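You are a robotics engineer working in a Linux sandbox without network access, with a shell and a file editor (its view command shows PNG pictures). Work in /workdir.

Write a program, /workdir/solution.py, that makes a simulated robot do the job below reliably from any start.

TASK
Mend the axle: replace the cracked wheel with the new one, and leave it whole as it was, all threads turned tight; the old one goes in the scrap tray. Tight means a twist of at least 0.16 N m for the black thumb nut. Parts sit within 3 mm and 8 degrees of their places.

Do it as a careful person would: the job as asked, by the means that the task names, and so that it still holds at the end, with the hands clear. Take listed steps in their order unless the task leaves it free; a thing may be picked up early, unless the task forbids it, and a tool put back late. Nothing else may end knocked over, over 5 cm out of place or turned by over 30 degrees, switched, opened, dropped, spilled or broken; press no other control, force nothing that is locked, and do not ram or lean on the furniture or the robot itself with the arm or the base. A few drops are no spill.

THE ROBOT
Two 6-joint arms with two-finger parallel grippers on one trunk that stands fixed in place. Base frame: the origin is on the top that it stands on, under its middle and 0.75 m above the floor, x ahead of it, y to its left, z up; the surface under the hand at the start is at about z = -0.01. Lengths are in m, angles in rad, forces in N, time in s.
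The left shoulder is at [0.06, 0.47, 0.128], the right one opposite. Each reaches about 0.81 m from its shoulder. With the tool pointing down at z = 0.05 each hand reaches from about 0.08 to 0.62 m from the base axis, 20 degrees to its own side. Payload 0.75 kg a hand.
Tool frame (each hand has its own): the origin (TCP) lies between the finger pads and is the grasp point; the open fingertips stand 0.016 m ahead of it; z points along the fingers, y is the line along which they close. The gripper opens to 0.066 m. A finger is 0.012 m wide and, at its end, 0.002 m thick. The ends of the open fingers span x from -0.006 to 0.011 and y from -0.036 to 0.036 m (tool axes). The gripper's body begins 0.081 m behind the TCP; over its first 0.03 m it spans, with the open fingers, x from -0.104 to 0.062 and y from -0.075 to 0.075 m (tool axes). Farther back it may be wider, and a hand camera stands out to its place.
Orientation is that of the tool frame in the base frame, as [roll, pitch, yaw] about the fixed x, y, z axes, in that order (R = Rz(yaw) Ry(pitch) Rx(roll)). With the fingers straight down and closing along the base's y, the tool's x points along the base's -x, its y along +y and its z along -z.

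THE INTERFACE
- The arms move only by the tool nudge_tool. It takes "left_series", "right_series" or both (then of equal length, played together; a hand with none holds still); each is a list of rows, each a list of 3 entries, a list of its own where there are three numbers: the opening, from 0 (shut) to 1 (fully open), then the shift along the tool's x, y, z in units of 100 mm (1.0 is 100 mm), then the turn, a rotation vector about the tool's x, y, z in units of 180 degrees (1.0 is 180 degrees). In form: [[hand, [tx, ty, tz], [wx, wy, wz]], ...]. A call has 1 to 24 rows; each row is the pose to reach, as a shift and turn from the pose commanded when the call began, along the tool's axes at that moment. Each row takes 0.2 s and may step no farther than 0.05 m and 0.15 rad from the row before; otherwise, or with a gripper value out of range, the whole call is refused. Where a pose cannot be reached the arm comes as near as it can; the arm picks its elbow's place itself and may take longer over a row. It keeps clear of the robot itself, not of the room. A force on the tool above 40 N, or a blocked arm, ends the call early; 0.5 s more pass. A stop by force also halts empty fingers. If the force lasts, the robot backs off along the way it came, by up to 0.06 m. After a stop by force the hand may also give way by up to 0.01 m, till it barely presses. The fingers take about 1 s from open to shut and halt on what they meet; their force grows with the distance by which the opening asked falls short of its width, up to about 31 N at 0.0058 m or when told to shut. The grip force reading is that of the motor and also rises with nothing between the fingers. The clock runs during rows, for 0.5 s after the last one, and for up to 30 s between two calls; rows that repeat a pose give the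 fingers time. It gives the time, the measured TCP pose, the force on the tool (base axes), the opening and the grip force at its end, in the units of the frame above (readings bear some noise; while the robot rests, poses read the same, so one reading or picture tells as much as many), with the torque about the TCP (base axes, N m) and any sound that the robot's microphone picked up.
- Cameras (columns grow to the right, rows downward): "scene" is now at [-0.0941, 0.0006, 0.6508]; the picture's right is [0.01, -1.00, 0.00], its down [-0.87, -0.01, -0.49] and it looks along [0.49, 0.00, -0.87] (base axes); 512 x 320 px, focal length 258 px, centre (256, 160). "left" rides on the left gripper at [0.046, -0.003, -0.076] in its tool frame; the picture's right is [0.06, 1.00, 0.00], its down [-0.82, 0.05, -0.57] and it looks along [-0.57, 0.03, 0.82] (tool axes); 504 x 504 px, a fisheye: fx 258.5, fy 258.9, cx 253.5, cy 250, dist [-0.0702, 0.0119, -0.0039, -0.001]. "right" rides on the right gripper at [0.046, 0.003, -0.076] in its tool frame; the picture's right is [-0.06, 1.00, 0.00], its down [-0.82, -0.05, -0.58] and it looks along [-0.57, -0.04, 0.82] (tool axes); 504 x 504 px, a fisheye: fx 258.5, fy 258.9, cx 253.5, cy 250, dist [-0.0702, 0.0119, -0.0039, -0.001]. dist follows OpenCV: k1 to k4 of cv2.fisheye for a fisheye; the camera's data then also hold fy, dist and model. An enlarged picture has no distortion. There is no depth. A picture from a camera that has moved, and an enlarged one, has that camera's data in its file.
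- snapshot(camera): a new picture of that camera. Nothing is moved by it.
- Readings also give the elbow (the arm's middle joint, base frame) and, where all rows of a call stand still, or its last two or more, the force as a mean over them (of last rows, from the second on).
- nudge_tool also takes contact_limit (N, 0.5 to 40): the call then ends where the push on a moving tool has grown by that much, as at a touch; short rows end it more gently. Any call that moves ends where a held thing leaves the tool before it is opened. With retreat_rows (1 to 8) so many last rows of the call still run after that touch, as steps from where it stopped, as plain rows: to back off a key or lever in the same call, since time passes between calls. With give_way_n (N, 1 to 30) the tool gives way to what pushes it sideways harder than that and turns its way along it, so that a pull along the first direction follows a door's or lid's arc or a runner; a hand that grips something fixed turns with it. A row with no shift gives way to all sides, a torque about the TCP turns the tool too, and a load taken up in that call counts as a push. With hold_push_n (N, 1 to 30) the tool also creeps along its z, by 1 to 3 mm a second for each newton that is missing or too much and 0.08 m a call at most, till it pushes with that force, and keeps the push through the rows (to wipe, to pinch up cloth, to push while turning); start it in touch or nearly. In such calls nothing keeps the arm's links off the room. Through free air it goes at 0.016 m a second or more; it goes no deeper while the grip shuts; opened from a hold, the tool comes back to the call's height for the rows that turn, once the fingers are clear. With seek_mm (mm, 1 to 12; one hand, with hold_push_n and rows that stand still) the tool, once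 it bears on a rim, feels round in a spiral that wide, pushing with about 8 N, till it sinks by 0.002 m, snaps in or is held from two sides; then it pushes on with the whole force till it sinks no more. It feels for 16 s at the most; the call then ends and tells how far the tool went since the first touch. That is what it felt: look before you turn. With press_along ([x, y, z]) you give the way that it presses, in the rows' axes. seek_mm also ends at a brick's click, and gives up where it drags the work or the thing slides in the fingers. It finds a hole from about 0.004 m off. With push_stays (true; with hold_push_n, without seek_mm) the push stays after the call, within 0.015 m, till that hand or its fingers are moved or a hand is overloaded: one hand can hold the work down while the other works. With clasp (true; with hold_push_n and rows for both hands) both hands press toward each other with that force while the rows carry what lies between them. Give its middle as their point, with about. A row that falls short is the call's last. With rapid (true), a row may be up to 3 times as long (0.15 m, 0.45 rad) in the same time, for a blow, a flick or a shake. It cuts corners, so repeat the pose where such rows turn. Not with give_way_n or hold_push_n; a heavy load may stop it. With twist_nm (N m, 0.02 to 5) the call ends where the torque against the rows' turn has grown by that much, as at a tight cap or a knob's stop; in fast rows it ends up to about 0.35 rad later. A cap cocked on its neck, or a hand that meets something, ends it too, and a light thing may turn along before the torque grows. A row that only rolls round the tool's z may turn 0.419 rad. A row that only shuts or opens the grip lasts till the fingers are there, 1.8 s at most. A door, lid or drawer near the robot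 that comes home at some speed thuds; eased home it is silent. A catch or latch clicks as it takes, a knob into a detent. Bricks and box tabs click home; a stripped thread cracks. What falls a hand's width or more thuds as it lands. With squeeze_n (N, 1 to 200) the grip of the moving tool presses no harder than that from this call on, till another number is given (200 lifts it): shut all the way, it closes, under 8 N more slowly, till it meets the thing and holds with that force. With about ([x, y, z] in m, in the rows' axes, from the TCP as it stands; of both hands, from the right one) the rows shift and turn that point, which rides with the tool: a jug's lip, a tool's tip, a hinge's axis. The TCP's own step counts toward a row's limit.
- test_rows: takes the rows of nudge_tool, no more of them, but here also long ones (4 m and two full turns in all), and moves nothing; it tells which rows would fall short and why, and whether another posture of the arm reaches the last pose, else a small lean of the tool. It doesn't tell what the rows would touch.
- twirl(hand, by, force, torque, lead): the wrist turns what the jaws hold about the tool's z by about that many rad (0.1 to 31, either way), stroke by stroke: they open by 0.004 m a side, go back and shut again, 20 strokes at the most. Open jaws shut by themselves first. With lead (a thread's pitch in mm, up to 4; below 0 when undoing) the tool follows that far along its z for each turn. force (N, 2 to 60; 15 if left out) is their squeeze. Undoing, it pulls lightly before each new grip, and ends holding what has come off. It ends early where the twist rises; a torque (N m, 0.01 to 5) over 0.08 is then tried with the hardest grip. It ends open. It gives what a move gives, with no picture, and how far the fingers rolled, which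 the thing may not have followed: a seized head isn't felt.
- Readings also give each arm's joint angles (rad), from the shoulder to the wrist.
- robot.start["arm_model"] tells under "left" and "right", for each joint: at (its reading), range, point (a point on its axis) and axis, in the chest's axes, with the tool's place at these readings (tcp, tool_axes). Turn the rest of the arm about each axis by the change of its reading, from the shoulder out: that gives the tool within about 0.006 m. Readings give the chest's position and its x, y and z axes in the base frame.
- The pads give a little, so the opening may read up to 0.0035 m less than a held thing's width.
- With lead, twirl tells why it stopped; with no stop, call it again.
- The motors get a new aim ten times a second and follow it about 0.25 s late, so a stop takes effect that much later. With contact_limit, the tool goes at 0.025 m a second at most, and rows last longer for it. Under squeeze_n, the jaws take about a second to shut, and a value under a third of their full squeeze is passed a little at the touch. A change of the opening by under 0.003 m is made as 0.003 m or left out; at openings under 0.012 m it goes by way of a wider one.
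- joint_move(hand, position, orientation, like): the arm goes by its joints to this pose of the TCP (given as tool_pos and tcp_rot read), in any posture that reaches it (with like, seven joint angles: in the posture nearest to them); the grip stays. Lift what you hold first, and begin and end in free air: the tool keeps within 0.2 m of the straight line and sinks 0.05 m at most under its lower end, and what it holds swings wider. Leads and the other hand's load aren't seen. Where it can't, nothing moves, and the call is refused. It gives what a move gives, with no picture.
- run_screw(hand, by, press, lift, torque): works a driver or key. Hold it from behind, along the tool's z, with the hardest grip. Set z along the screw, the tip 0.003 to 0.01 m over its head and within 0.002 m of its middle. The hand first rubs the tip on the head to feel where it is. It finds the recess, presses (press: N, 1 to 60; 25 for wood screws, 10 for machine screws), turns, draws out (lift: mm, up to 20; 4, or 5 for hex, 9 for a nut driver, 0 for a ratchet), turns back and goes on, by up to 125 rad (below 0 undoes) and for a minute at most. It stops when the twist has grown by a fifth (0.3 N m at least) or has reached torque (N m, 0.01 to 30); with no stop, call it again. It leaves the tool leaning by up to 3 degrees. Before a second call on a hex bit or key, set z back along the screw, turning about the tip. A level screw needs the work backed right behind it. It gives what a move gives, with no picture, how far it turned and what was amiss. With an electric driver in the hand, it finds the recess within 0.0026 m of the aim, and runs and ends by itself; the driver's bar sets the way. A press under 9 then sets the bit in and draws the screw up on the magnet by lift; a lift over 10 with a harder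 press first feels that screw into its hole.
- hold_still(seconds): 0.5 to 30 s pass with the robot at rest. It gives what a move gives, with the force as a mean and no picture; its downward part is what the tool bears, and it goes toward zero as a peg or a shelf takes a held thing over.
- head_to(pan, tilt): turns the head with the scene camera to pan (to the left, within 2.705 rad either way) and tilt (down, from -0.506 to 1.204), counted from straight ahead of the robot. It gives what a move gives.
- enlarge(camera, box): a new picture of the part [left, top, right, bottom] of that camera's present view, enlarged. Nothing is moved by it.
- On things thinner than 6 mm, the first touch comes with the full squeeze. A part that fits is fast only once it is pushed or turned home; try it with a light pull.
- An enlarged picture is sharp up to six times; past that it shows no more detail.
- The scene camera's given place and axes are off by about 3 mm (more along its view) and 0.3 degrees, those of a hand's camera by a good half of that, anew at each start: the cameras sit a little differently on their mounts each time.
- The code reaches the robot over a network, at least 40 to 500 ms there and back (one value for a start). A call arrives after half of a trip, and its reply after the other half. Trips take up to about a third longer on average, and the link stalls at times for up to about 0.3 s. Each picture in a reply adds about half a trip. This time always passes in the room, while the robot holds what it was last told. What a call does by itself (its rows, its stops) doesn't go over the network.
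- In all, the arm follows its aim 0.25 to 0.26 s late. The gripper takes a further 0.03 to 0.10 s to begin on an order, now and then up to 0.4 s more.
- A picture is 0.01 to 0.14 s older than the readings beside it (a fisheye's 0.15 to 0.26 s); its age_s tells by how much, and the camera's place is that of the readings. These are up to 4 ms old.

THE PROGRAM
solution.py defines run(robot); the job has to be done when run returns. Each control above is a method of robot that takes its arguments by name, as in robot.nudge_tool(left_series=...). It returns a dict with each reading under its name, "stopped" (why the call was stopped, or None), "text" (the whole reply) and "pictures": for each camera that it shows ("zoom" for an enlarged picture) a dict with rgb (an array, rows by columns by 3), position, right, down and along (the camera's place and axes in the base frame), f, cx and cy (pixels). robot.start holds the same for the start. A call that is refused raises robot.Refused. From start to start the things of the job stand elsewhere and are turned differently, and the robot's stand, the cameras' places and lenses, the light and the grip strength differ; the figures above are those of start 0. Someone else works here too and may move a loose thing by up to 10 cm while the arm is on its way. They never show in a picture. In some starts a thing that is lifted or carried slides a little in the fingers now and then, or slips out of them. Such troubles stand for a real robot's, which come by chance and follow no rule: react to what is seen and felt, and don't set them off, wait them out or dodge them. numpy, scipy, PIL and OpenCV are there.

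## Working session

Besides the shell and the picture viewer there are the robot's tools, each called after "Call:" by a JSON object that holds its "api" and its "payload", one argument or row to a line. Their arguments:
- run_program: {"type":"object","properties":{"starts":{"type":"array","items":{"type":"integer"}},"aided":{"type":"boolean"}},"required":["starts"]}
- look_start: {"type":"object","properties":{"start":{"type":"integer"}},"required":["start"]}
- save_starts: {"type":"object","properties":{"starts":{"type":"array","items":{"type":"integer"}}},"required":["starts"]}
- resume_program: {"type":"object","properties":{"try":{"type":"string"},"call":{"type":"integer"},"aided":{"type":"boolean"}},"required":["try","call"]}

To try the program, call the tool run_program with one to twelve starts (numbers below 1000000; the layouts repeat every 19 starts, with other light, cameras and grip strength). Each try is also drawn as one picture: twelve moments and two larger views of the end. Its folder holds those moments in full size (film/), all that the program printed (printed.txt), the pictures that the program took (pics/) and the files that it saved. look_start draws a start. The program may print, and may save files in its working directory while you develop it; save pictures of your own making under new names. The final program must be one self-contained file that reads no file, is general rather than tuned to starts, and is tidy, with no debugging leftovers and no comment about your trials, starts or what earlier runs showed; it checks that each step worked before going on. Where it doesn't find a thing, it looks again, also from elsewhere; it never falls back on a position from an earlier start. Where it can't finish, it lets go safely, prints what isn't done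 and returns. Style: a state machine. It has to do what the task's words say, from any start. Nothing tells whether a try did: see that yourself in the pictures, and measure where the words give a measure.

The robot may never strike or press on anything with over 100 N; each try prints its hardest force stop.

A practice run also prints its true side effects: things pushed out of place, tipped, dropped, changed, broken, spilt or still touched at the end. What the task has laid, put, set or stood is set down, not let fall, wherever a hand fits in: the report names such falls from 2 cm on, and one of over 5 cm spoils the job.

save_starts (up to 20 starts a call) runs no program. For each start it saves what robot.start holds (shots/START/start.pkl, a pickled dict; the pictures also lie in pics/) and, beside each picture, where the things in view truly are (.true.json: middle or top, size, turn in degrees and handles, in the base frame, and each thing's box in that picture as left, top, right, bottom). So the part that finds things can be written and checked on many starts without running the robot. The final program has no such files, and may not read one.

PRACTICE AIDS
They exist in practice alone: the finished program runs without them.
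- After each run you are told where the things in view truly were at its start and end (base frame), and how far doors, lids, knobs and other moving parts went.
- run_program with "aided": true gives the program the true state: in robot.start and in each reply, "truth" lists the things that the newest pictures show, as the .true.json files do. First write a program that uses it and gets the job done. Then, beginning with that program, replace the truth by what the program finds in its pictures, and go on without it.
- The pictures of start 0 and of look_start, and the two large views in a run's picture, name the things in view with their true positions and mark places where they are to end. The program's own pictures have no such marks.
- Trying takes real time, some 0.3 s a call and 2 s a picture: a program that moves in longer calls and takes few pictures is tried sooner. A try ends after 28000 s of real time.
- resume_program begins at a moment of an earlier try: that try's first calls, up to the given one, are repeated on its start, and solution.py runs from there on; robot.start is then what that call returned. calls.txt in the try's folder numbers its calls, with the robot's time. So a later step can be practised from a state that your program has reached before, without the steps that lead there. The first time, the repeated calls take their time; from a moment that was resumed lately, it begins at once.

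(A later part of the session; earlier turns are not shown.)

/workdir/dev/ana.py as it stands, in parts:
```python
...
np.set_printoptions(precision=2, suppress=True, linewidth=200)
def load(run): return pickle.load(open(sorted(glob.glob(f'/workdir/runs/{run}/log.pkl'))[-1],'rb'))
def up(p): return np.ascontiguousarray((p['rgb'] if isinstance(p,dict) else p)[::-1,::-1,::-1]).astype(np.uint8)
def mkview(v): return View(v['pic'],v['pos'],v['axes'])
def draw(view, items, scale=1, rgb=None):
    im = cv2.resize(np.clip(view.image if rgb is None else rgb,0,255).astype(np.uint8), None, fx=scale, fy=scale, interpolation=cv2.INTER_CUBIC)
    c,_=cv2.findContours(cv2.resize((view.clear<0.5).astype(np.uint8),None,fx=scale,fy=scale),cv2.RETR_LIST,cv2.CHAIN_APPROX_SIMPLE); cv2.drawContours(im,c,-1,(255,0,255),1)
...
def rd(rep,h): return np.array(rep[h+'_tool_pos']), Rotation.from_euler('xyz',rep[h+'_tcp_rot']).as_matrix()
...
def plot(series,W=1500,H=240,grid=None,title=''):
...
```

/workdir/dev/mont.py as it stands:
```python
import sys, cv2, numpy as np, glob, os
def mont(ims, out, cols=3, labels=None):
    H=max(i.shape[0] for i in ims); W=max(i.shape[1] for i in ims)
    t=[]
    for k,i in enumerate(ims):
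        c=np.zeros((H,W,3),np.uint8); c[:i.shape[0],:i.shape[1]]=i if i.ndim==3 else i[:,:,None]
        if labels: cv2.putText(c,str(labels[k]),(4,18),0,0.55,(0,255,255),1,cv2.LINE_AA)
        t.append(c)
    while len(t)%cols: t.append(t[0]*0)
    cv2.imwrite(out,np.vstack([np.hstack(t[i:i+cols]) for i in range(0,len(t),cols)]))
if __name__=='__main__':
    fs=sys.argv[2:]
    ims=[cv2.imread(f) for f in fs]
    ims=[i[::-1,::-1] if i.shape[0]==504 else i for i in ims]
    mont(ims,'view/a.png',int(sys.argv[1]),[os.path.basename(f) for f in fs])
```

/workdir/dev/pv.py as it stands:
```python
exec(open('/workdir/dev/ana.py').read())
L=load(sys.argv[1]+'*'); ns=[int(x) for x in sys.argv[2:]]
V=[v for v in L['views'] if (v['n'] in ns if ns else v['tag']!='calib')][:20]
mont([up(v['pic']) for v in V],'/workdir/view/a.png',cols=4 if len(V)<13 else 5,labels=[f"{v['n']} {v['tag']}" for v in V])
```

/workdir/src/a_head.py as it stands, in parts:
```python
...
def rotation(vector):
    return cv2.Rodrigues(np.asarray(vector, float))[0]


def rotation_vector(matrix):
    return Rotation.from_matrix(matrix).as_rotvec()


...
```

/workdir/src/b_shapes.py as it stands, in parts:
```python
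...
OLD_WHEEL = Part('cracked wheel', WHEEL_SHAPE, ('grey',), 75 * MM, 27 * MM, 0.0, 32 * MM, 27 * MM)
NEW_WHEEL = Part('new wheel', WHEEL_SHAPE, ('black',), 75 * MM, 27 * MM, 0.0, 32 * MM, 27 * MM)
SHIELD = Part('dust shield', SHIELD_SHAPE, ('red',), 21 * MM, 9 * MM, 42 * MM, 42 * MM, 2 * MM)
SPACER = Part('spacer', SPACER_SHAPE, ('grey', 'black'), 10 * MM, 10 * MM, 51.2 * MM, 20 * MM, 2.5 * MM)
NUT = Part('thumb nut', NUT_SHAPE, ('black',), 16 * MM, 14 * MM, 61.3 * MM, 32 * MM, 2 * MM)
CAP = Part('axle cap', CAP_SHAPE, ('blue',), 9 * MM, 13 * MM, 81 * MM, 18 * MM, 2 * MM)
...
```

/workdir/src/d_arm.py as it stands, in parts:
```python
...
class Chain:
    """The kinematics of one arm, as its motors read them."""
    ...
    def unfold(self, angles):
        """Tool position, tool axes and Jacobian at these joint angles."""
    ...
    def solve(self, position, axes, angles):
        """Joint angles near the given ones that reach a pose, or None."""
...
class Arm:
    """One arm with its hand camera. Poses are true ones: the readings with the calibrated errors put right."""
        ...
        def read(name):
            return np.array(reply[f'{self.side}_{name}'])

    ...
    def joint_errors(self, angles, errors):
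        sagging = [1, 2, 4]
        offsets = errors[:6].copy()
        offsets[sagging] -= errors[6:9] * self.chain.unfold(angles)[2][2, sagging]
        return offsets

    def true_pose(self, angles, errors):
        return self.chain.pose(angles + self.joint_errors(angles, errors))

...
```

```bash
cd /workdir && python - <<'E'
s=open('dev/ana.py').read()
s=s.replace("def load(run): return pickle.load(open(sorted(glob.glob(f'/workdir/runs/{run}/log.pkl'))[-1],'rb'))","""def load(run):
    L=pickle.load(open(sorted(glob.glob(f'/workdir/runs/{run}/log.pkl'))[-1],'rb'))
    for v in L['views']:
        if v['pic']['rgb'].ndim<3: v['pic']['rgb']=cv2.imdecode(v['pic']['rgb'],1)
    return L""")
s+='''
def ck(L,n=None):
    import io,zlib,base64
    P={p.name:p for p in (OLD_WHEEL,NEW_WHEEL,SHIELD,SPACER,NUT,CAP)}
    class U(pickle.Unpickler):
        def persistent_load(s,k): return None if k=='robot' else np.zeros((504,504,3)) if k=='rgb' else P.get(k) or globals()[k]
    k=max(c for c in L['cks'] if n is None or c<=n)
    return U(io.BytesIO(zlib.decompress(base64.b64decode(L['cks'][k][2])))).load()
'''
open('dev/ana.py','w').write(s)
open('dev/tr.py','w').write('''exec(open('/workdir/dev/ana.py').read())
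np.set_printoptions(precision=1,suppress=True,linewidth=200)
L=load(sys.argv[1]+'*'); a,b=int(sys.argv[2]),int(sys.argv[3]); ax=ck(L).axle
f=lambda v,k=1:' '.join(f'{x:.{k}f}' for x in v)
for n,name,kw,rep,tag,st in L['log']:
    if a<=n<=b and n in L['poses']:
        side,p,R,F,M,w,q=L['poses'][n]; row=kw.get(side+'_series',[[0,[0,0,0],[0,0,0]]])[-1]
        print(n,'/'.join(st.split('/')[-2:]),'cmd',f(R@np.array(row[1])*100),'| p',f((p-ax)*1e3),'| tilt',f(np.degrees(R[:2,2])),'r',f(q[5:],2),'| F',f(F),'Mz',f(M[2:],2),'w',f([w*1e3]))
''')
open('dev/pv.py','w').write('''exec(open('/workdir/dev/ana.py').read())
L=load(sys.argv[1]+'*'); a=sys.argv[2:]
V=[v for v in L['views'] if any(x==str(v['n']) or (not x.isdigit() and x in v['tag']) for x in a)][:20]
mont([cv2.resize(up(v['pic']),(380,380)) for v in V],'/workdir/view/a.png',cols=min(len(V),4),labels=[f"{v['n']} {v['tag']}" for v in V])
''')
E
python dev/tr.py 021 57 80; python dev/tr.py 021 86 186 | awk 'NR<28 || NR>72'
```

```text
58 travel/move cmd 25.9 61.7 4.2 | p 2.0 5.9 124.5 | tilt 0.2 -0.2 r 0.01 | F -4.3 -9.0 -2.9 Mz -0.05 w 66.0
59 grip_part/set_opening cmd 0.0 0.0 0.0 | p 1.9 5.9 124.4 | tilt 0.2 -0.2 r 0.01 | F -4.1 -8.8 -2.7 Mz -0.04 w 34.1
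60 settle/move cmd -0.4 -2.3 -18.3 | p 1.4 7.8 103.4 | tilt 0.1 0.2 r 0.01 | F 3.9 7.1 1.7 Mz 0.06 w 34.1
61 settle/correct cmd 0.3 -3.1 0.1 | p 0.0 4.8 102.0 | tilt -0.3 -0.6 r 0.01 | F 2.5 4.4 1.0 Mz 0.04 w 34.1
62 settle/correct cmd 1.4 -0.6 0.0 | p 2.1 3.3 102.2 | tilt 0.2 -1.1 r 0.02 | F 2.8 8.5 1.5 Mz 0.04 w 34.1
63 lower/correct cmd -0.3 0.4 -2.0 | p 2.2 3.3 100.5 | tilt 0.2 -1.0 r 0.02 | F 3.3 8.0 0.9 Mz 0.06 w 34.1
64 lower/correct cmd -0.3 0.4 -1.3 | p 1.5 4.3 100.3 | tilt 0.1 -0.7 r 0.02 | F 3.4 7.0 0.8 Mz 0.06 w 34.1
65 lower/press cmd -0.2 -0.3 -2.0 | p 1.4 4.0 97.1 | tilt 0.0 -0.8 r 0.02 | F 3.4 8.0 0.8 Mz 0.04 w 34.1
66 grip/set_opening cmd 0.0 0.0 0.0 | p 1.1 2.6 96.8 | tilt -0.2 -1.1 r 0.02 | F 0.5 0.0 -0.2 Mz 0.07 w 16.1
67 pull/press cmd 0.4 0.9 5.2 | p 1.1 2.6 96.9 | tilt -0.2 -1.1 r 0.02 | F -0.4 -3.7 -6.6 Mz 0.07 w 16.1
68 pull/press cmd 0.4 0.8 5.2 | p 1.1 2.7 101.9 | tilt -0.0 -0.7 r 0.02 | F -0.5 0.1 -2.5 Mz -0.08 w 16.1
69 lift_off/move cmd -0.2 -0.5 14.1 | p 0.4 1.7 114.0 | tilt -0.1 -0.8 r 0.02 | F 0.1 0.6 -3.7 Mz -0.04 w 16.1
70 lift_off/move cmd 0.8 1.3 8.6 | p 1.1 2.7 132.1 | tilt 0.2 -0.3 r 0.02 | F -3.3 -5.8 -2.7 Mz -0.05 w 16.1
72 travel/move cmd -47.9 184.8 10.2 | p -163.1 -83.3 132.8 | tilt -0.2 1.7 r 2.14 | F 1.3 5.7 2.6 Mz 0.04 w 16.1
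73 travel/move cmd -2.0 -4.4 -132.8 | p -166.0 -81.9 6.6 | tilt -0.6 1.5 r 2.14 | F 0.4 0.8 2.2 Mz -0.02 w 16.1
75 settle/move cmd 1.3 -3.9 -46.3 | p -166.0 -84.2 -40.1 | tilt -1.1 1.0 r 2.13 | F -1.0 1.2 2.5 Mz -0.06 w 16.1
76 lower/correct cmd 1.2 -0.6 -2.0 | p -164.6 -84.9 -42.2 | tilt -0.9 0.8 r 2.13 | F -1.0 -1.5 4.4 Mz -0.13 w 16.1
77 lower/correct cmd 0.2 -0.1 -2.0 | p -164.6 -85.0 -42.2 | tilt -0.9 0.8 r 2.13 | F -1.8 -1.0 9.4 Mz -0.07 w 15.8
78 let_go/relax cmd -4.9 3.0 6.0 | p -164.6 -84.9 -42.2 | tilt -1.0 0.8 r 2.13 | F 2.0 2.9 2.9 Mz 0.07 w 16.1
79 let_go/set_opening cmd 0.0 0.0 0.0 | p -168.0 -86.3 -41.9 | tilt -1.1 0.7 r 2.13 | F -0.4 0.6 0.3 Mz 0.03 w 34.1
80 set_down/move cmd 3.6 3.3 52.4 | p -167.1 -87.5 3.0 | tilt -1.0 -0.1 r 2.14 | F -0.1 -0.3 -4.2 Mz -0.02 w 34.1
87 travel/move cmd 22.4 55.5 -2.7 | p 3.2 -1.8 126.1 | tilt -0.0 0.3 r 0.02 | F -4.4 -7.7 -2.9 Mz -0.07 w 66.0
88 settle/move cmd -3.8 0.1 -44.8 | p 2.3 2.1 90.4 | tilt 0.4 0.9 r 0.02 | F 0.4 0.7 2.2 Mz 0.03 w 66.0
89 settle/move cmd -2.5 -3.0 -7.2 | p -0.3 -0.0 82.3 | tilt 0.1 -0.3 r 0.02 | F 1.0 1.3 3.0 Mz 0.07 w 66.0
90 let_go/relax cmd 2.4 2.2 4.3 | p 0.1 0.8 82.0 | tilt 0.1 0.0 r 0.02 | F -0.2 -0.6 -0.1 Mz -0.05 w 66.0
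91 let_go/set_opening cmd 0.0 0.0 0.0 | p 0.1 0.9 82.0 | tilt 0.1 0.0 r 0.01 | F -1.4 -0.1 -0.1 Mz -0.03 w 66.0
92 grip_nut/roll cmd 0.0 0.0 0.0 | p 1.1 2.8 82.0 | tilt 0.5 0.5 r 2.70 | F 1.2 3.0 0.9 Mz 0.07 w 66.0
93 settle/correct cmd -0.9 -2.8 -1.4 | p -0.3 -0.7 81.4 | tilt 0.1 -0.4 r 2.70 | F -0.8 -2.2 1.1 Mz 0.04 w 66.0
94 grip/set_opening cmd 0.0 0.0 0.0 | p -0.6 -0.6 81.4 | tilt 0.1 -0.4 r 2.70 | F 0.6 0.8 0.6 Mz 0.20 w 30.1
95 unscrew/roll cmd 0.0 0.0 0.0 | p -0.5 -0.6 81.4 | tilt 0.1 -0.4 r 1.91 | F -1.1 -0.9 3.5 Mz -0.10 w 30.1
96 unscrew/roll cmd -0.0 0.0 1.1 | p -0.8 -0.4 81.8 | tilt 0.3 -0.5 r -2.69 | F -0.2 1.0 5.2 Mz -0.14 w 30.1
97 pull/press cmd 0.5 1.1 5.2 | p -0.8 -0.4 81.8 | tilt 0.3 -0.5 r -2.69 | F -0.8 -5.2 -3.3 Mz -0.06 w 30.1
98 pull/press cmd 0.5 1.1 5.2 | p -0.8 -0.5 81.9 | tilt 0.1 -0.4 r -2.70 | F -2.9 -6.5 -6.8 Mz 0.00 w 30.1
99 pull/press cmd 0.5 1.1 5.2 | p -0.8 -0.5 81.9 | tilt 0.1 -0.4 r -2.70 | F 1.4 2.4 -6.6 Mz 0.04 w 30.1
100 pull/press cmd 0.5 1.1 5.2 | p -0.8 -0.5 81.9 | tilt 0.1 -0.4 r -2.70 | F -0.3 -3.6 -10.9 Mz 0.00 w 30.1
101 pull/press cmd 0.5 1.1 5.2 | p -0.7 -0.5 82.0 | tilt 0.1 -0.4 r -2.70 | F -1.4 -4.9 -17.1 Mz 0.00 w 30.1
102 pull/relax cmd -0.9 -12.0 -22.2 | p -0.8 -0.5 81.9 | tilt 0.1 -0.4 r -2.70 | F 0.8 2.5 -9.1 Mz 0.01 w 30.1
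103 let_go/relax cmd -0.3 4.5 -9.2 | p -0.8 -0.4 81.8 | tilt -0.0 -0.4 r -2.70 | F -1.7 -3.7 4.1 Mz 0.05 w 30.1
104 let_go/set_opening cmd 0.0 0.0 0.0 | p -0.8 -0.2 81.8 | tilt -0.1 -0.3 r -2.70 | F 1.0 3.2 0.5 Mz -0.05 w 48.0
105 grip_nut/roll cmd 0.0 0.0 0.0 | p -0.5 -0.3 75.8 | tilt -0.1 -0.7 r 2.69 | F 1.9 3.3 2.4 Mz 0.08 w 48.0
106 settle/correct cmd 0.4 -0.2 4.4 | p -1.3 -2.4 75.7 | tilt -0.4 -1.3 r 2.69 | F -1.2 -3.2 -0.9 Mz 0.05 w 48.0
107 settle/correct cmd 1.0 1.5 4.4 | p -1.1 -1.9 78.2 | tilt -0.4 -1.3 r 2.69 | F -1.2 -1.6 -1.1 Mz 0.04 w 48.0
108 settle/correct cmd 0.9 1.0 2.4 | p 0.0 -0.4 82.8 | tilt -0.2 -0.9 r 2.69 | F -4.3 -6.0 -1.6 Mz 0.02 w 48.0
109 settle/correct cmd -0.1 -0.2 -1.2 | p 1.0 -0.2 83.8 | tilt -0.0 -0.9 r 2.69 | F -1.0 -1.5 0.2 Mz 0.07 w 48.0
110 settle/correct cmd -0.9 -0.4 -2.0 | p 1.4 1.2 83.8 | tilt 0.2 -0.5 r 2.69 | F 1.3 1.4 0.3 Mz 0.09 w 48.0
111 settle/correct cmd -1.2 -1.5 -2.0 | p 0.6 0.3 82.1 | tilt -0.0 -0.7 r 2.70 | F 1.2 2.1 1.7 Mz 0.07 w 48.0
112 grip/set_opening cmd 0.0 0.0 0.0 | p -0.4 -0.3 80.6 | tilt -0.2 -0.8 r 2.70 | F 1.7 1.8 3.7 Mz 0.04 w 30.7
113 unscrew/roll cmd 0.0 0.0 0.0 | p -0.6 -0.4 80.7 | tilt -0.2 -0.8 r 1.91 | F -0.9 2.3 3.5 Mz -0.14 w 30.7
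159 pull/press cmd 0.5 1.1 5.2 | p -0.8 -0.9 84.5 | tilt 0.3 -0.2 r -2.69 | F 2.0 4.9 -2.1 Mz -0.04 w 30.1
160 pull/press cmd 0.5 1.1 5.2 | p -0.8 -0.9 84.5 | tilt 0.2 -0.1 r -2.69 | F 0.7 3.5 -5.1 Mz -0.09 w 30.1
161 pull/press cmd 0.5 1.1 5.2 | p -0.8 -0.9 84.5 | tilt 0.2 -0.1 r -2.69 | F 1.7 2.5 -8.8 Mz -0.05 w 30.1
162 pull/press cmd 0.5 1.1 5.2 | p -0.7 -0.9 84.6 | tilt 0.2 -0.1 r -2.69 | F 1.0 1.4 -12.4 Mz 0.00 w 30.1
163 pull/relax cmd 1.4 -1.9 -15.1 | p -0.8 -0.9 84.5 | tilt 0.2 -0.1 r -2.69 | F 1.0 5.4 -0.9 Mz -0.06 w 30.1
164 let_go/relax cmd -4.2 7.7 -0.2 | p -0.8 -0.9 84.5 | tilt 0.2 -0.1 r -2.69 | F -3.1 -8.5 -2.5 Mz 0.01 w 30.1
165 let_go/set_opening cmd 0.0 0.0 0.0 | p -1.0 7.2 86.3 | tilt 1.0 1.7 r -2.69 | F 1.2 0.9 -2.2 Mz 0.09 w 48.0
166 grip_nut/roll cmd 0.0 0.0 0.0 | p -0.3 6.7 87.9 | tilt 1.1 1.9 r 2.70 | F -0.4 -1.4 -1.8 Mz 0.05 w 48.0
167 settle/move cmd 1.3 -8.0 -2.2 | p -2.7 2.7 87.9 | tilt 0.4 0.6 r 2.70 | F 1.3 4.1 -0.4 Mz -0.07 w 48.0
168 settle/correct cmd 2.1 -2.7 -1.9 | p -1.4 0.6 87.8 | tilt 0.6 0.1 r 2.70 | F 1.0 1.8 -0.9 Mz -0.08 w 48.0
169 settle/correct cmd 1.1 -1.0 -1.8 | p -0.5 -0.5 88.0 | tilt 0.8 -0.1 r 2.69 | F -1.4 -1.8 0.5 Mz -0.07 w 48.0
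170 settle/correct cmd 0.3 -0.1 -1.9 | p 0.6 -0.1 87.4 | tilt 1.0 0.1 r 2.68 | F 1.7 5.3 1.5 Mz -0.02 w 48.0
171 settle/correct cmd -0.6 -0.5 -1.5 | p 0.9 -0.7 84.8 | tilt 1.2 -0.1 r 2.69 | F 2.2 5.3 1.9 Mz 0.05 w 48.0
172 grip/set_opening cmd 0.0 0.0 0.0 | p -0.7 -1.3 84.9 | tilt 0.9 -0.4 r 2.69 | F 0.8 2.7 3.2 Mz -0.09 w 31.0
173 unscrew/roll cmd 0.0 0.0 0.0 | p 0.2 -1.2 84.8 | tilt 1.1 -0.2 r 1.89 | F 0.0 1.5 1.6 Mz -0.10 w 31.0
174 unscrew/roll cmd -0.0 0.0 1.1 | p -1.2 -1.2 85.6 | tilt 0.7 -0.2 r -2.70 | F 1.2 2.9 2.3 Mz -0.10 w 31.0
175 pull/press cmd 0.5 1.1 5.2 | p -1.2 -1.2 85.6 | tilt 0.7 -0.2 r -2.70 | F -1.2 1.3 -2.7 Mz -0.05 w 31.0
176 pull/press cmd 0.5 1.1 5.2 | p -1.2 -1.3 85.6 | tilt 0.7 -0.2 r -2.71 | F -0.8 2.9 -3.8 Mz -0.02 w 31.0
177 pull/press cmd 0.5 1.1 5.2 | p -1.3 -1.3 85.6 | tilt 0.7 -0.2 r -2.71 | F 0.6 3.3 -5.5 Mz -0.12 w 31.0
178 pull/press cmd 0.5 1.1 5.2 | p -1.2 -1.3 85.7 | tilt 0.7 -0.2 r -2.71 | F -3.8 -3.7 -17.7 Mz -0.06 w 31.0
179 pull/relax cmd -14.7 -6.0 -22.9 | p -1.3 -1.2 85.6 | tilt 0.8 0.0 r -2.71 | F 8.4 14.7 5.7 Mz 0.07 w 31.0
180 let_go/relax cmd 17.4 17.5 13.8 | p 1.4 1.2 85.4 | tilt 1.5 0.9 r -2.71 | F -8.7 -17.2 2.2 Mz -0.05 w 30.1
181 let_go/set_opening cmd 0.0 0.0 0.0 | p 6.3 11.5 90.0 | tilt 2.8 3.7 r -2.71 | F -1.6 -2.9 -2.8 Mz -0.04 w 48.0
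182 grip_nut/roll cmd 0.0 0.0 0.0 | p 42.0 -2.7 95.7 | tilt 4.9 3.7 r 2.68 | F 8.8 -6.6 0.8 Mz 0.14 w 46.2
183 settle/move cmd -42.4 4.2 -10.8 | p 39.6 -8.6 95.5 | tilt 4.0 1.9 r 2.76 | F 22.8 -2.1 0.4 Mz -0.26 w 43.7
184 settle/move cmd -40.2 7.6 -8.7 | p 41.7 -9.5 95.4 | tilt 3.8 1.7 r 2.76 | F 1.5 1.8 1.3 Mz -0.06 w 48.0
185 let_go/relax cmd 4.4 0.9 2.2 | p 42.0 -8.8 95.4 | tilt 3.8 1.9 r 2.76 | F -1.9 -3.0 -1.4 Mz -0.01 w 48.0
186 let_go/set_opening cmd 0.0 0.0 0.0 | p 46.6 -9.6 95.9 | tilt 4.2 2.3 r 2.76 | F 0.5 -1.5 -0.9 Mz 0.06 w 58.0
```

```bash
cd /workdir && cat > dev/track.py <<'E'
exec(open('/workdir/dev/ana.py').read())
def track(L,side,upto=10**9):
    ch=Chain(L['start'],side); P,R=rd(L['start'],side); q=ch.solve(P,R,ch.zero); out=[]
    for n,name,kw,rep,tag,st in L['log']:
        if n>upto: break
        if name=='nudge_tool' and side+'_series' in kw:
            row=kw[side+'_series'][-1]; P=P+R@np.array(row[1])*0.1; R=R@rotation(np.array(row[2])*np.pi)
            if rep['stopped']: P,R=rd(rep,side)
            a=L['poses'][n][6]; q=ch.solve(P,R,a)
            if q is None: q=a*np.nan
            J=ch.unfold(a)[2]
            out.append((n,st,q-a,-J.T@np.r_[rep[side+'_ft_force'],rep[side+'_moment']],a))
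    return out
if __name__=='__main__':
    L=load(sys.argv[1]+'*'); o=track(L,sys.argv[2],int(sys.argv[3]))
    D=np.array([x[2] for x in o])*1e3; T=np.array([x[3] for x in o])/Arm.STIFFNESS*1e3
    cv2.imwrite('view/a.png',np.vstack([plot([np.clip(D[:,j],-50,50),np.clip(T[:,j],-50,50)],H=170,grid=10,title=f'joint {j} cmd-act (red) torque/K (green) mrad') for j in range(6)]))
    print([x[0] for x in o][::20])
E
python dev/track.py 021 right 360
```

```text
[4, 60, 83, 104, 124, 144, 164, 184, 205, 226, 249, 271, 293, 317, 339, 360]
```

View /workdir/view/a.png

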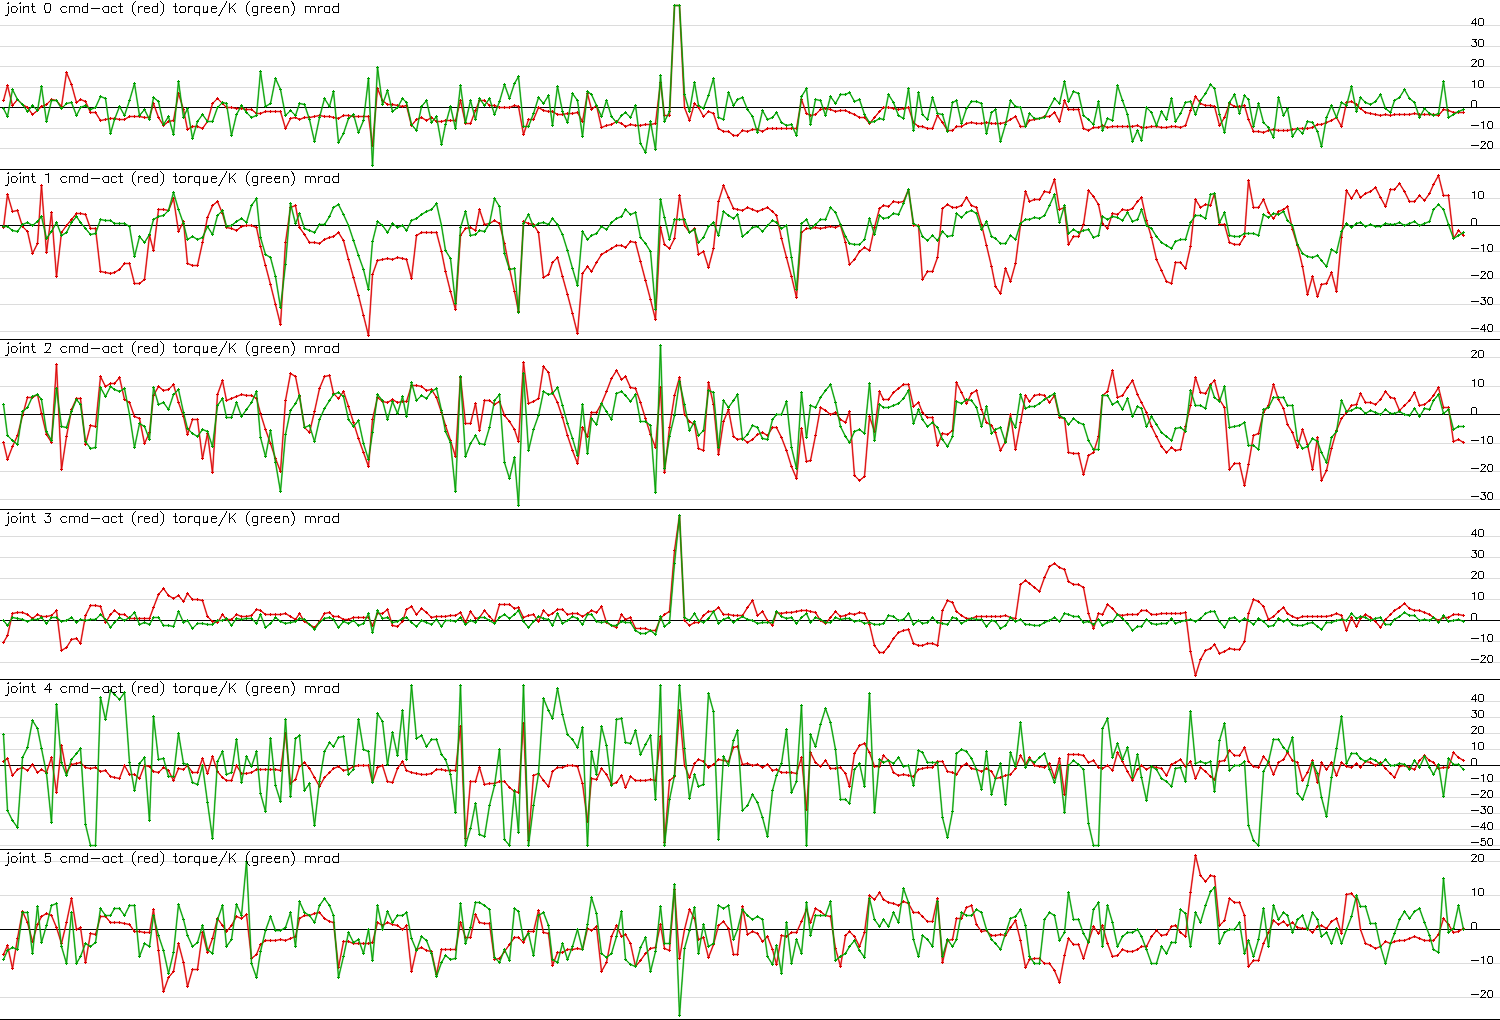

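```bash
cd /workdir && cat > /tmp/t.py <<'E'
exec(open('/workdir/dev/ana.py').read())
L=load('021*'); side='right'; ch=Chain(L['start'],side)
def seg(a,b):
    P,R=np.zeros(3),np.eye(3); out=[]
    for n,name,kw,rep,tag,st in L['log']:
        if a<=n<=b and name=='nudge_tool' and side+'_series' in kw:
            row=kw[side+'_series'][-1]; P=P+R@np.array(row[1])*0.1; R=R@rotation(np.array(row[2])*np.pi); out.append((n,st,P,R,*rd(rep,side),L['poses'][n][6],np.r_[rep[side+'_ft_force'],rep[side+'_moment']]))
    return out
D=[];W=[];Q=[];N=[]
for a,b,first in ((0,181,L['start']),(185,360,L['log'][183][3])):
    o=seg(a,b); P0,R0=rd(first,side)
    def res(x):
        R1=rotation(x[3:])@R0; return np.concatenate([np.r_[(P0+x[:3]+R1@P-p)/0.004,rotation_vector(R1@R@r.T)/0.008] for n,st,P,R,p,r,q,w in o if st.endswith('move')])
    x=least_squares(res,np.zeros(6)).x; R1=rotation(x[3:])@R0; print(x*1e3,Rotation.from_matrix(R1).as_euler('xyz').round(4).tolist(),(P0+x[:3])*1e3)
    for n,st,P,R,p,r,q,w in o: D.append(ch.solve(P0+x[:3]+R1@P,R1@R,q)-q); W.append(w); Q.append(q); N.append(n)
D=np.array(D)*1e3; T=np.array([-ch.unfold(q)[2].T@w for q,w in zip(Q,W)])/Arm.STIFFNESS*1e3
cv2.imwrite('view/a.png',np.vstack([plot([np.clip(D[:,j],-40,40)]+[np.clip(T[:,j],-40,40)]*(j in(1,2)),H=170,grid=10,title=f'joint {j}') for j in range(6)]))
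E
python /tmp/t.py
```

```text
[-0.15  0.11 -1.49 -4.13  0.06 -0.67] [-3.1189, -0.0121, -3.1357] [ 261.45 -121.99  291.71]
[-2.81  0.93 -4.58 -7.06  2.38  6.79] [3.0737, -0.0397, 1.4727] [304.59 -32.37 139.62]
```

View /workdir/view/a.png

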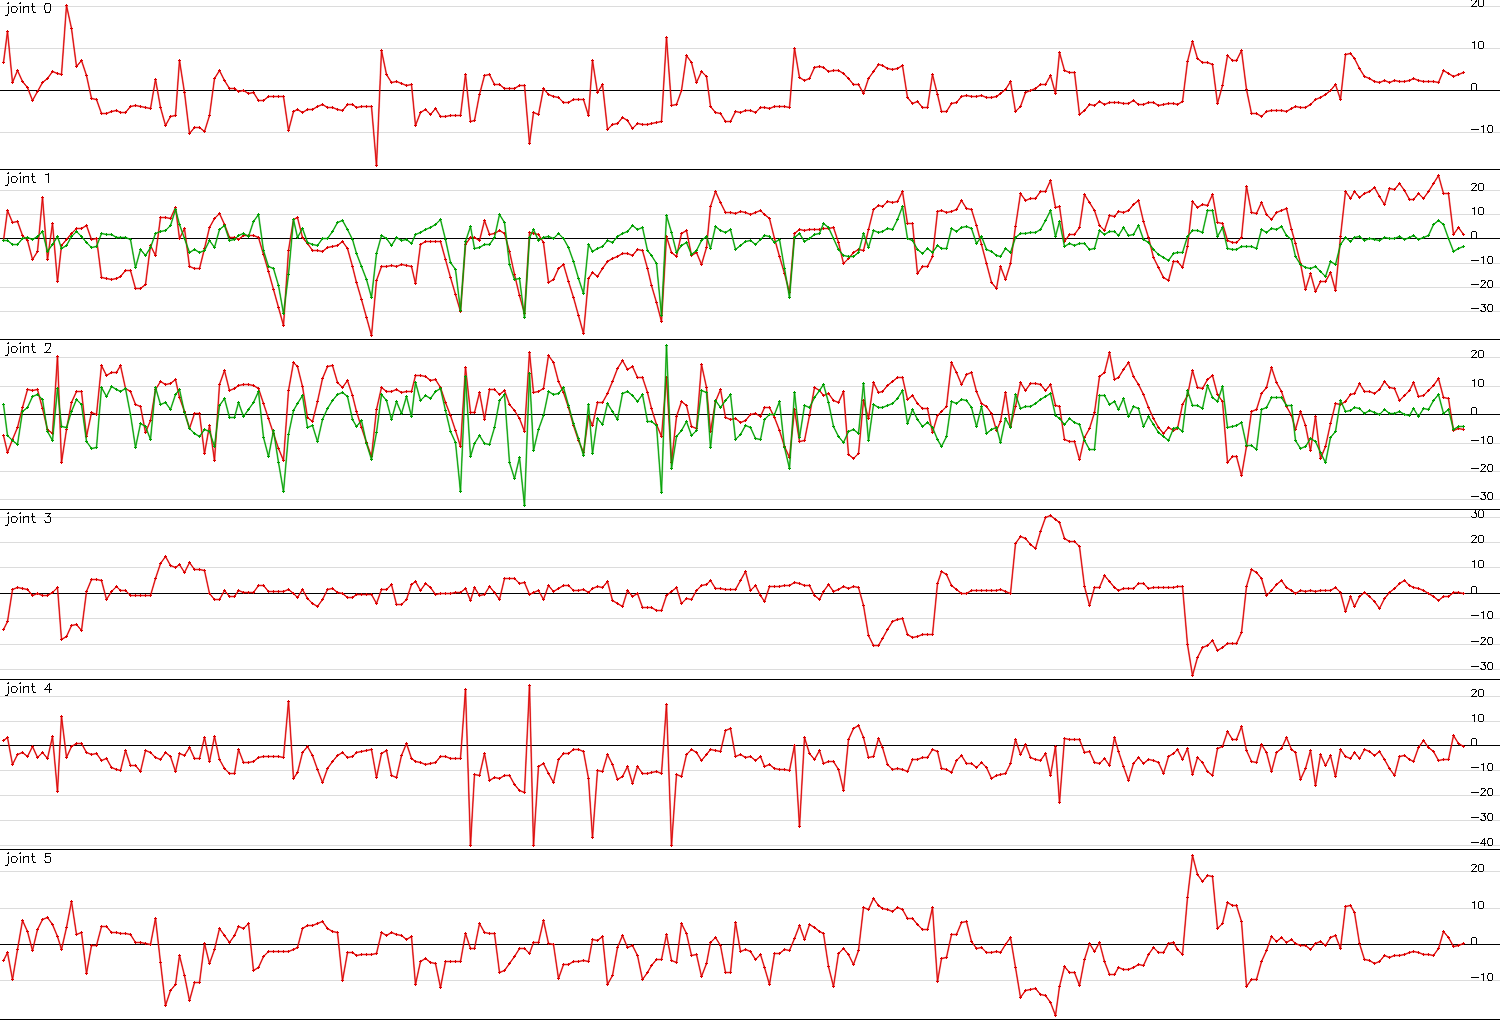

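```bash
cd /workdir && cat > /tmp/t.py <<'E'
exec(open('/workdir/dev/ana.py').read())
L=load('021*'); side='right'; ch=Chain(L['start'],side)
ims=[];DD=[]
for mode in (0,1,2):
    P,R=rd(L['start'],side); p,r=P,R; D=[];N=[];T=[]
    for n,name,kw,rep,tag,st in L['log'][:360]:
        if name=='nudge_tool' and side+'_series' in kw:
            row=kw[side+'_series'][-1]; A=R if mode==0 else r
            P=P+A@np.array(row[1])*0.1; A=R if mode<2 else r; R=rotation(A@np.array(row[2])*np.pi)@R
            p,r=rd(rep,side); q=L['poses'][n][6]
            if rep['stopped']: P,R=p,r
            D.append(np.r_[P-p,rotation_vector(R@r.T),ch.solve(P,R,q)-q]); N.append(n); T.append(np.r_[rep[side+'_ft_force'],q-np.array(rep[side+'_joint angles'])[Chain.JOINTS]])
    DD.append(np.array(D)*1e3); print(mode,DD[-1].std(0))
T=np.array(T); print(T[:,3:].std(0)*1e3,T[:,3:].mean(0)*1e3)
cv2.imwrite('view/a.png',np.vstack([plot([np.clip(D[:,j],-40,40) for D in DD[::2]]+[-T[:,j]]*(j<3),H=170,grid=10,title=f'cart {j}') for j in range(6)]))
E
python /tmp/t.py
```

```text
0 [ 5.45  3.14  7.01 18.14 11.58  9.56  9.61 12.12  9.35  8.44  8.17  5.83]
1 [ 6.26  5.03 10.01 18.14 11.58  9.56 12.72 18.86 48.52  8.31 36.38 10.88]
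2 [ 6.26  5.03 10.01 45.99 36.87  9.83 19.14 42.02 85.03 35.75 82.96 27.32]
[0.7  0.87 1.2  0.93 1.16 1.09] [ 0.25  0.63 -1.02  0.14  0.23  0.13]
```

View /workdir/view/a.png

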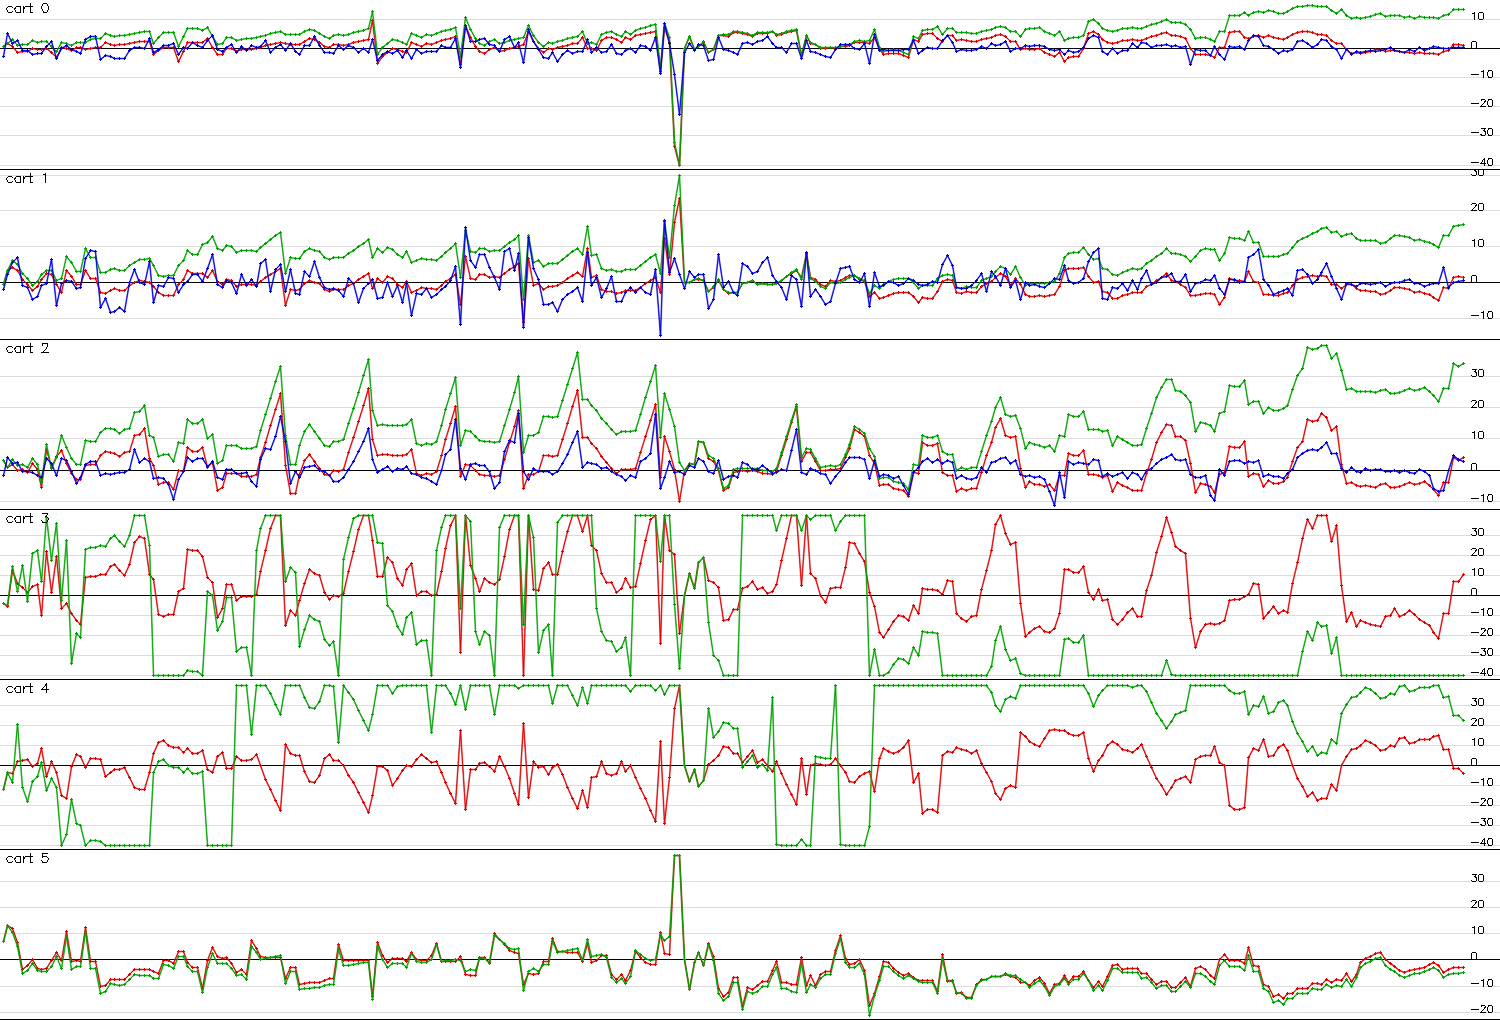

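```bash
cd /workdir && cat > /tmp/t.py <<'E'
exec(open('/workdir/dev/ana.py').read())
L=load('021*'); job=ck(L)
def seg(side,a,b):
    P,R=np.zeros(3),np.eye(3); out=[]
    for n,name,kw,rep,tag,st in L['log']:
        if a<=n<=b and name=='nudge_tool' and side+'_series' in kw:
            row=kw[side+'_series'][-1]; P=P+R@np.array(row[1])*0.1; R=R@rotation(np.array(row[2])*np.pi); out.append((n,st,P,R,L['poses'][n][6]))
    return out
S=[[],[],[]]
for arm,a,b,first in ((job.arms[1],0,181,0),(job.arms[1],185,400,184),(job.arms[0],0,440,0)):
    o=seg(arm.side,a,b); ch=arm.chain; q0=L['poses'][first][6] if first else np.array(L['start'][arm.side+'_joint angles'])[Chain.JOINTS]
    def dq(x,e):
        P0,R0=arm.true_pose(q0+x,e); out=[]
        for n,st,P,R,q in o:
            p,r,J=ch.unfold(q+arm.joint_errors(q,e)); out.append(np.linalg.solve(J,np.r_[P0+R0@P-p,rotation_vector(R0@R@r.T)]))
        return np.array(out)*1e3
    for k,e in enumerate((arm.errors*0,arm.errors)):
        x=least_squares(lambda x:dq(x,e).ravel(),np.zeros(6),loss='soft_l1',f_scale=5).x; D=dq(x,e); S[k].append(D); print(arm.side,k,x*1e3,np.abs(D).mean(0))
    x=least_squares(lambda x:np.r_[dq(x[:6],np.r_[x[6:],np.zeros(9)]).ravel(),x*100],np.zeros(12),loss='soft_l1',f_scale=5).x; D=dq(x[:6],np.r_[x[6:],np.zeros(9)]); S[2].append(D); print('  free',x[:6]*1e3,np.degrees(x[6:]),np.abs(D).mean(0),'calib',np.degrees(arm.errors[:6]))
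S=[np.vstack(s) for s in S]
cv2.imwrite('view/a.png',np.vstack([plot([np.clip(D[:,j],-40,40) for D in S[::2]],H=170,grid=10,title=f'joint {j}') for j in range(6)]))
E
python /tmp/t.py
```

```text
right 0 [ 4.71  5.83 -3.19 -2.73  2.18  3.28] [4.29 9.13 7.12 3.33 5.56 4.29]
right 1 [  0.87  25.32 -36.41  -4.94  12.68   2.  ] [ 3.76 10.94 11.97  4.18  8.48  4.84]
  free [ 3.66  1.69  9.06 -0.69 -0.06  1.81] [-0.   -0.98 -0.   -0.08 -0.7  -0.12] [3.71 9.14 6.69 1.97 5.35 4.05] calib [ 0.6  -1.25  0.84  0.12  1.11 -1.17]
right 0 [ 5.65 -6.86 -0.96 -1.89 -0.93 -0.39] [4.07 9.86 7.32 4.31 4.09 3.96]
right 1 [  7.61  -4.4   -1.82  -0.1  -10.92   7.07] [ 3.47 10.5  12.54  5.58  9.03  6.65]
  free [ 6.41 -2.93  1.71 -1.86  0.87  0.52] [ 0.   -0.97 -0.22 -0.2  -0.11 -0.11] [3.34 9.38 7.25 2.17 3.77 3.77] calib [ 0.6  -1.25  0.84  0.12  1.11 -1.17]
left 0 [ 0.5  -0.44 -1.56  4.67 -3.13 -0.62] [3.67 6.71 7.41 3.1  4.25 4.84]
left 1 [ 11.1  -29.62  32.74  -5.68 -27.36  35.92] [17.16 16.03 23.06  9.06 11.7  12.77]
  free [ 3.29  1.66 -2.71 -0.33  2.04  0.39] [ 0.   -0.68 -0.4   0.07 -0.29 -0.2 ] [3.67 6.93 6.94 1.87 3.68 4.54] calib [ 0.02 -1.48  1.1   1.74  0.67 -5.1 ]
```

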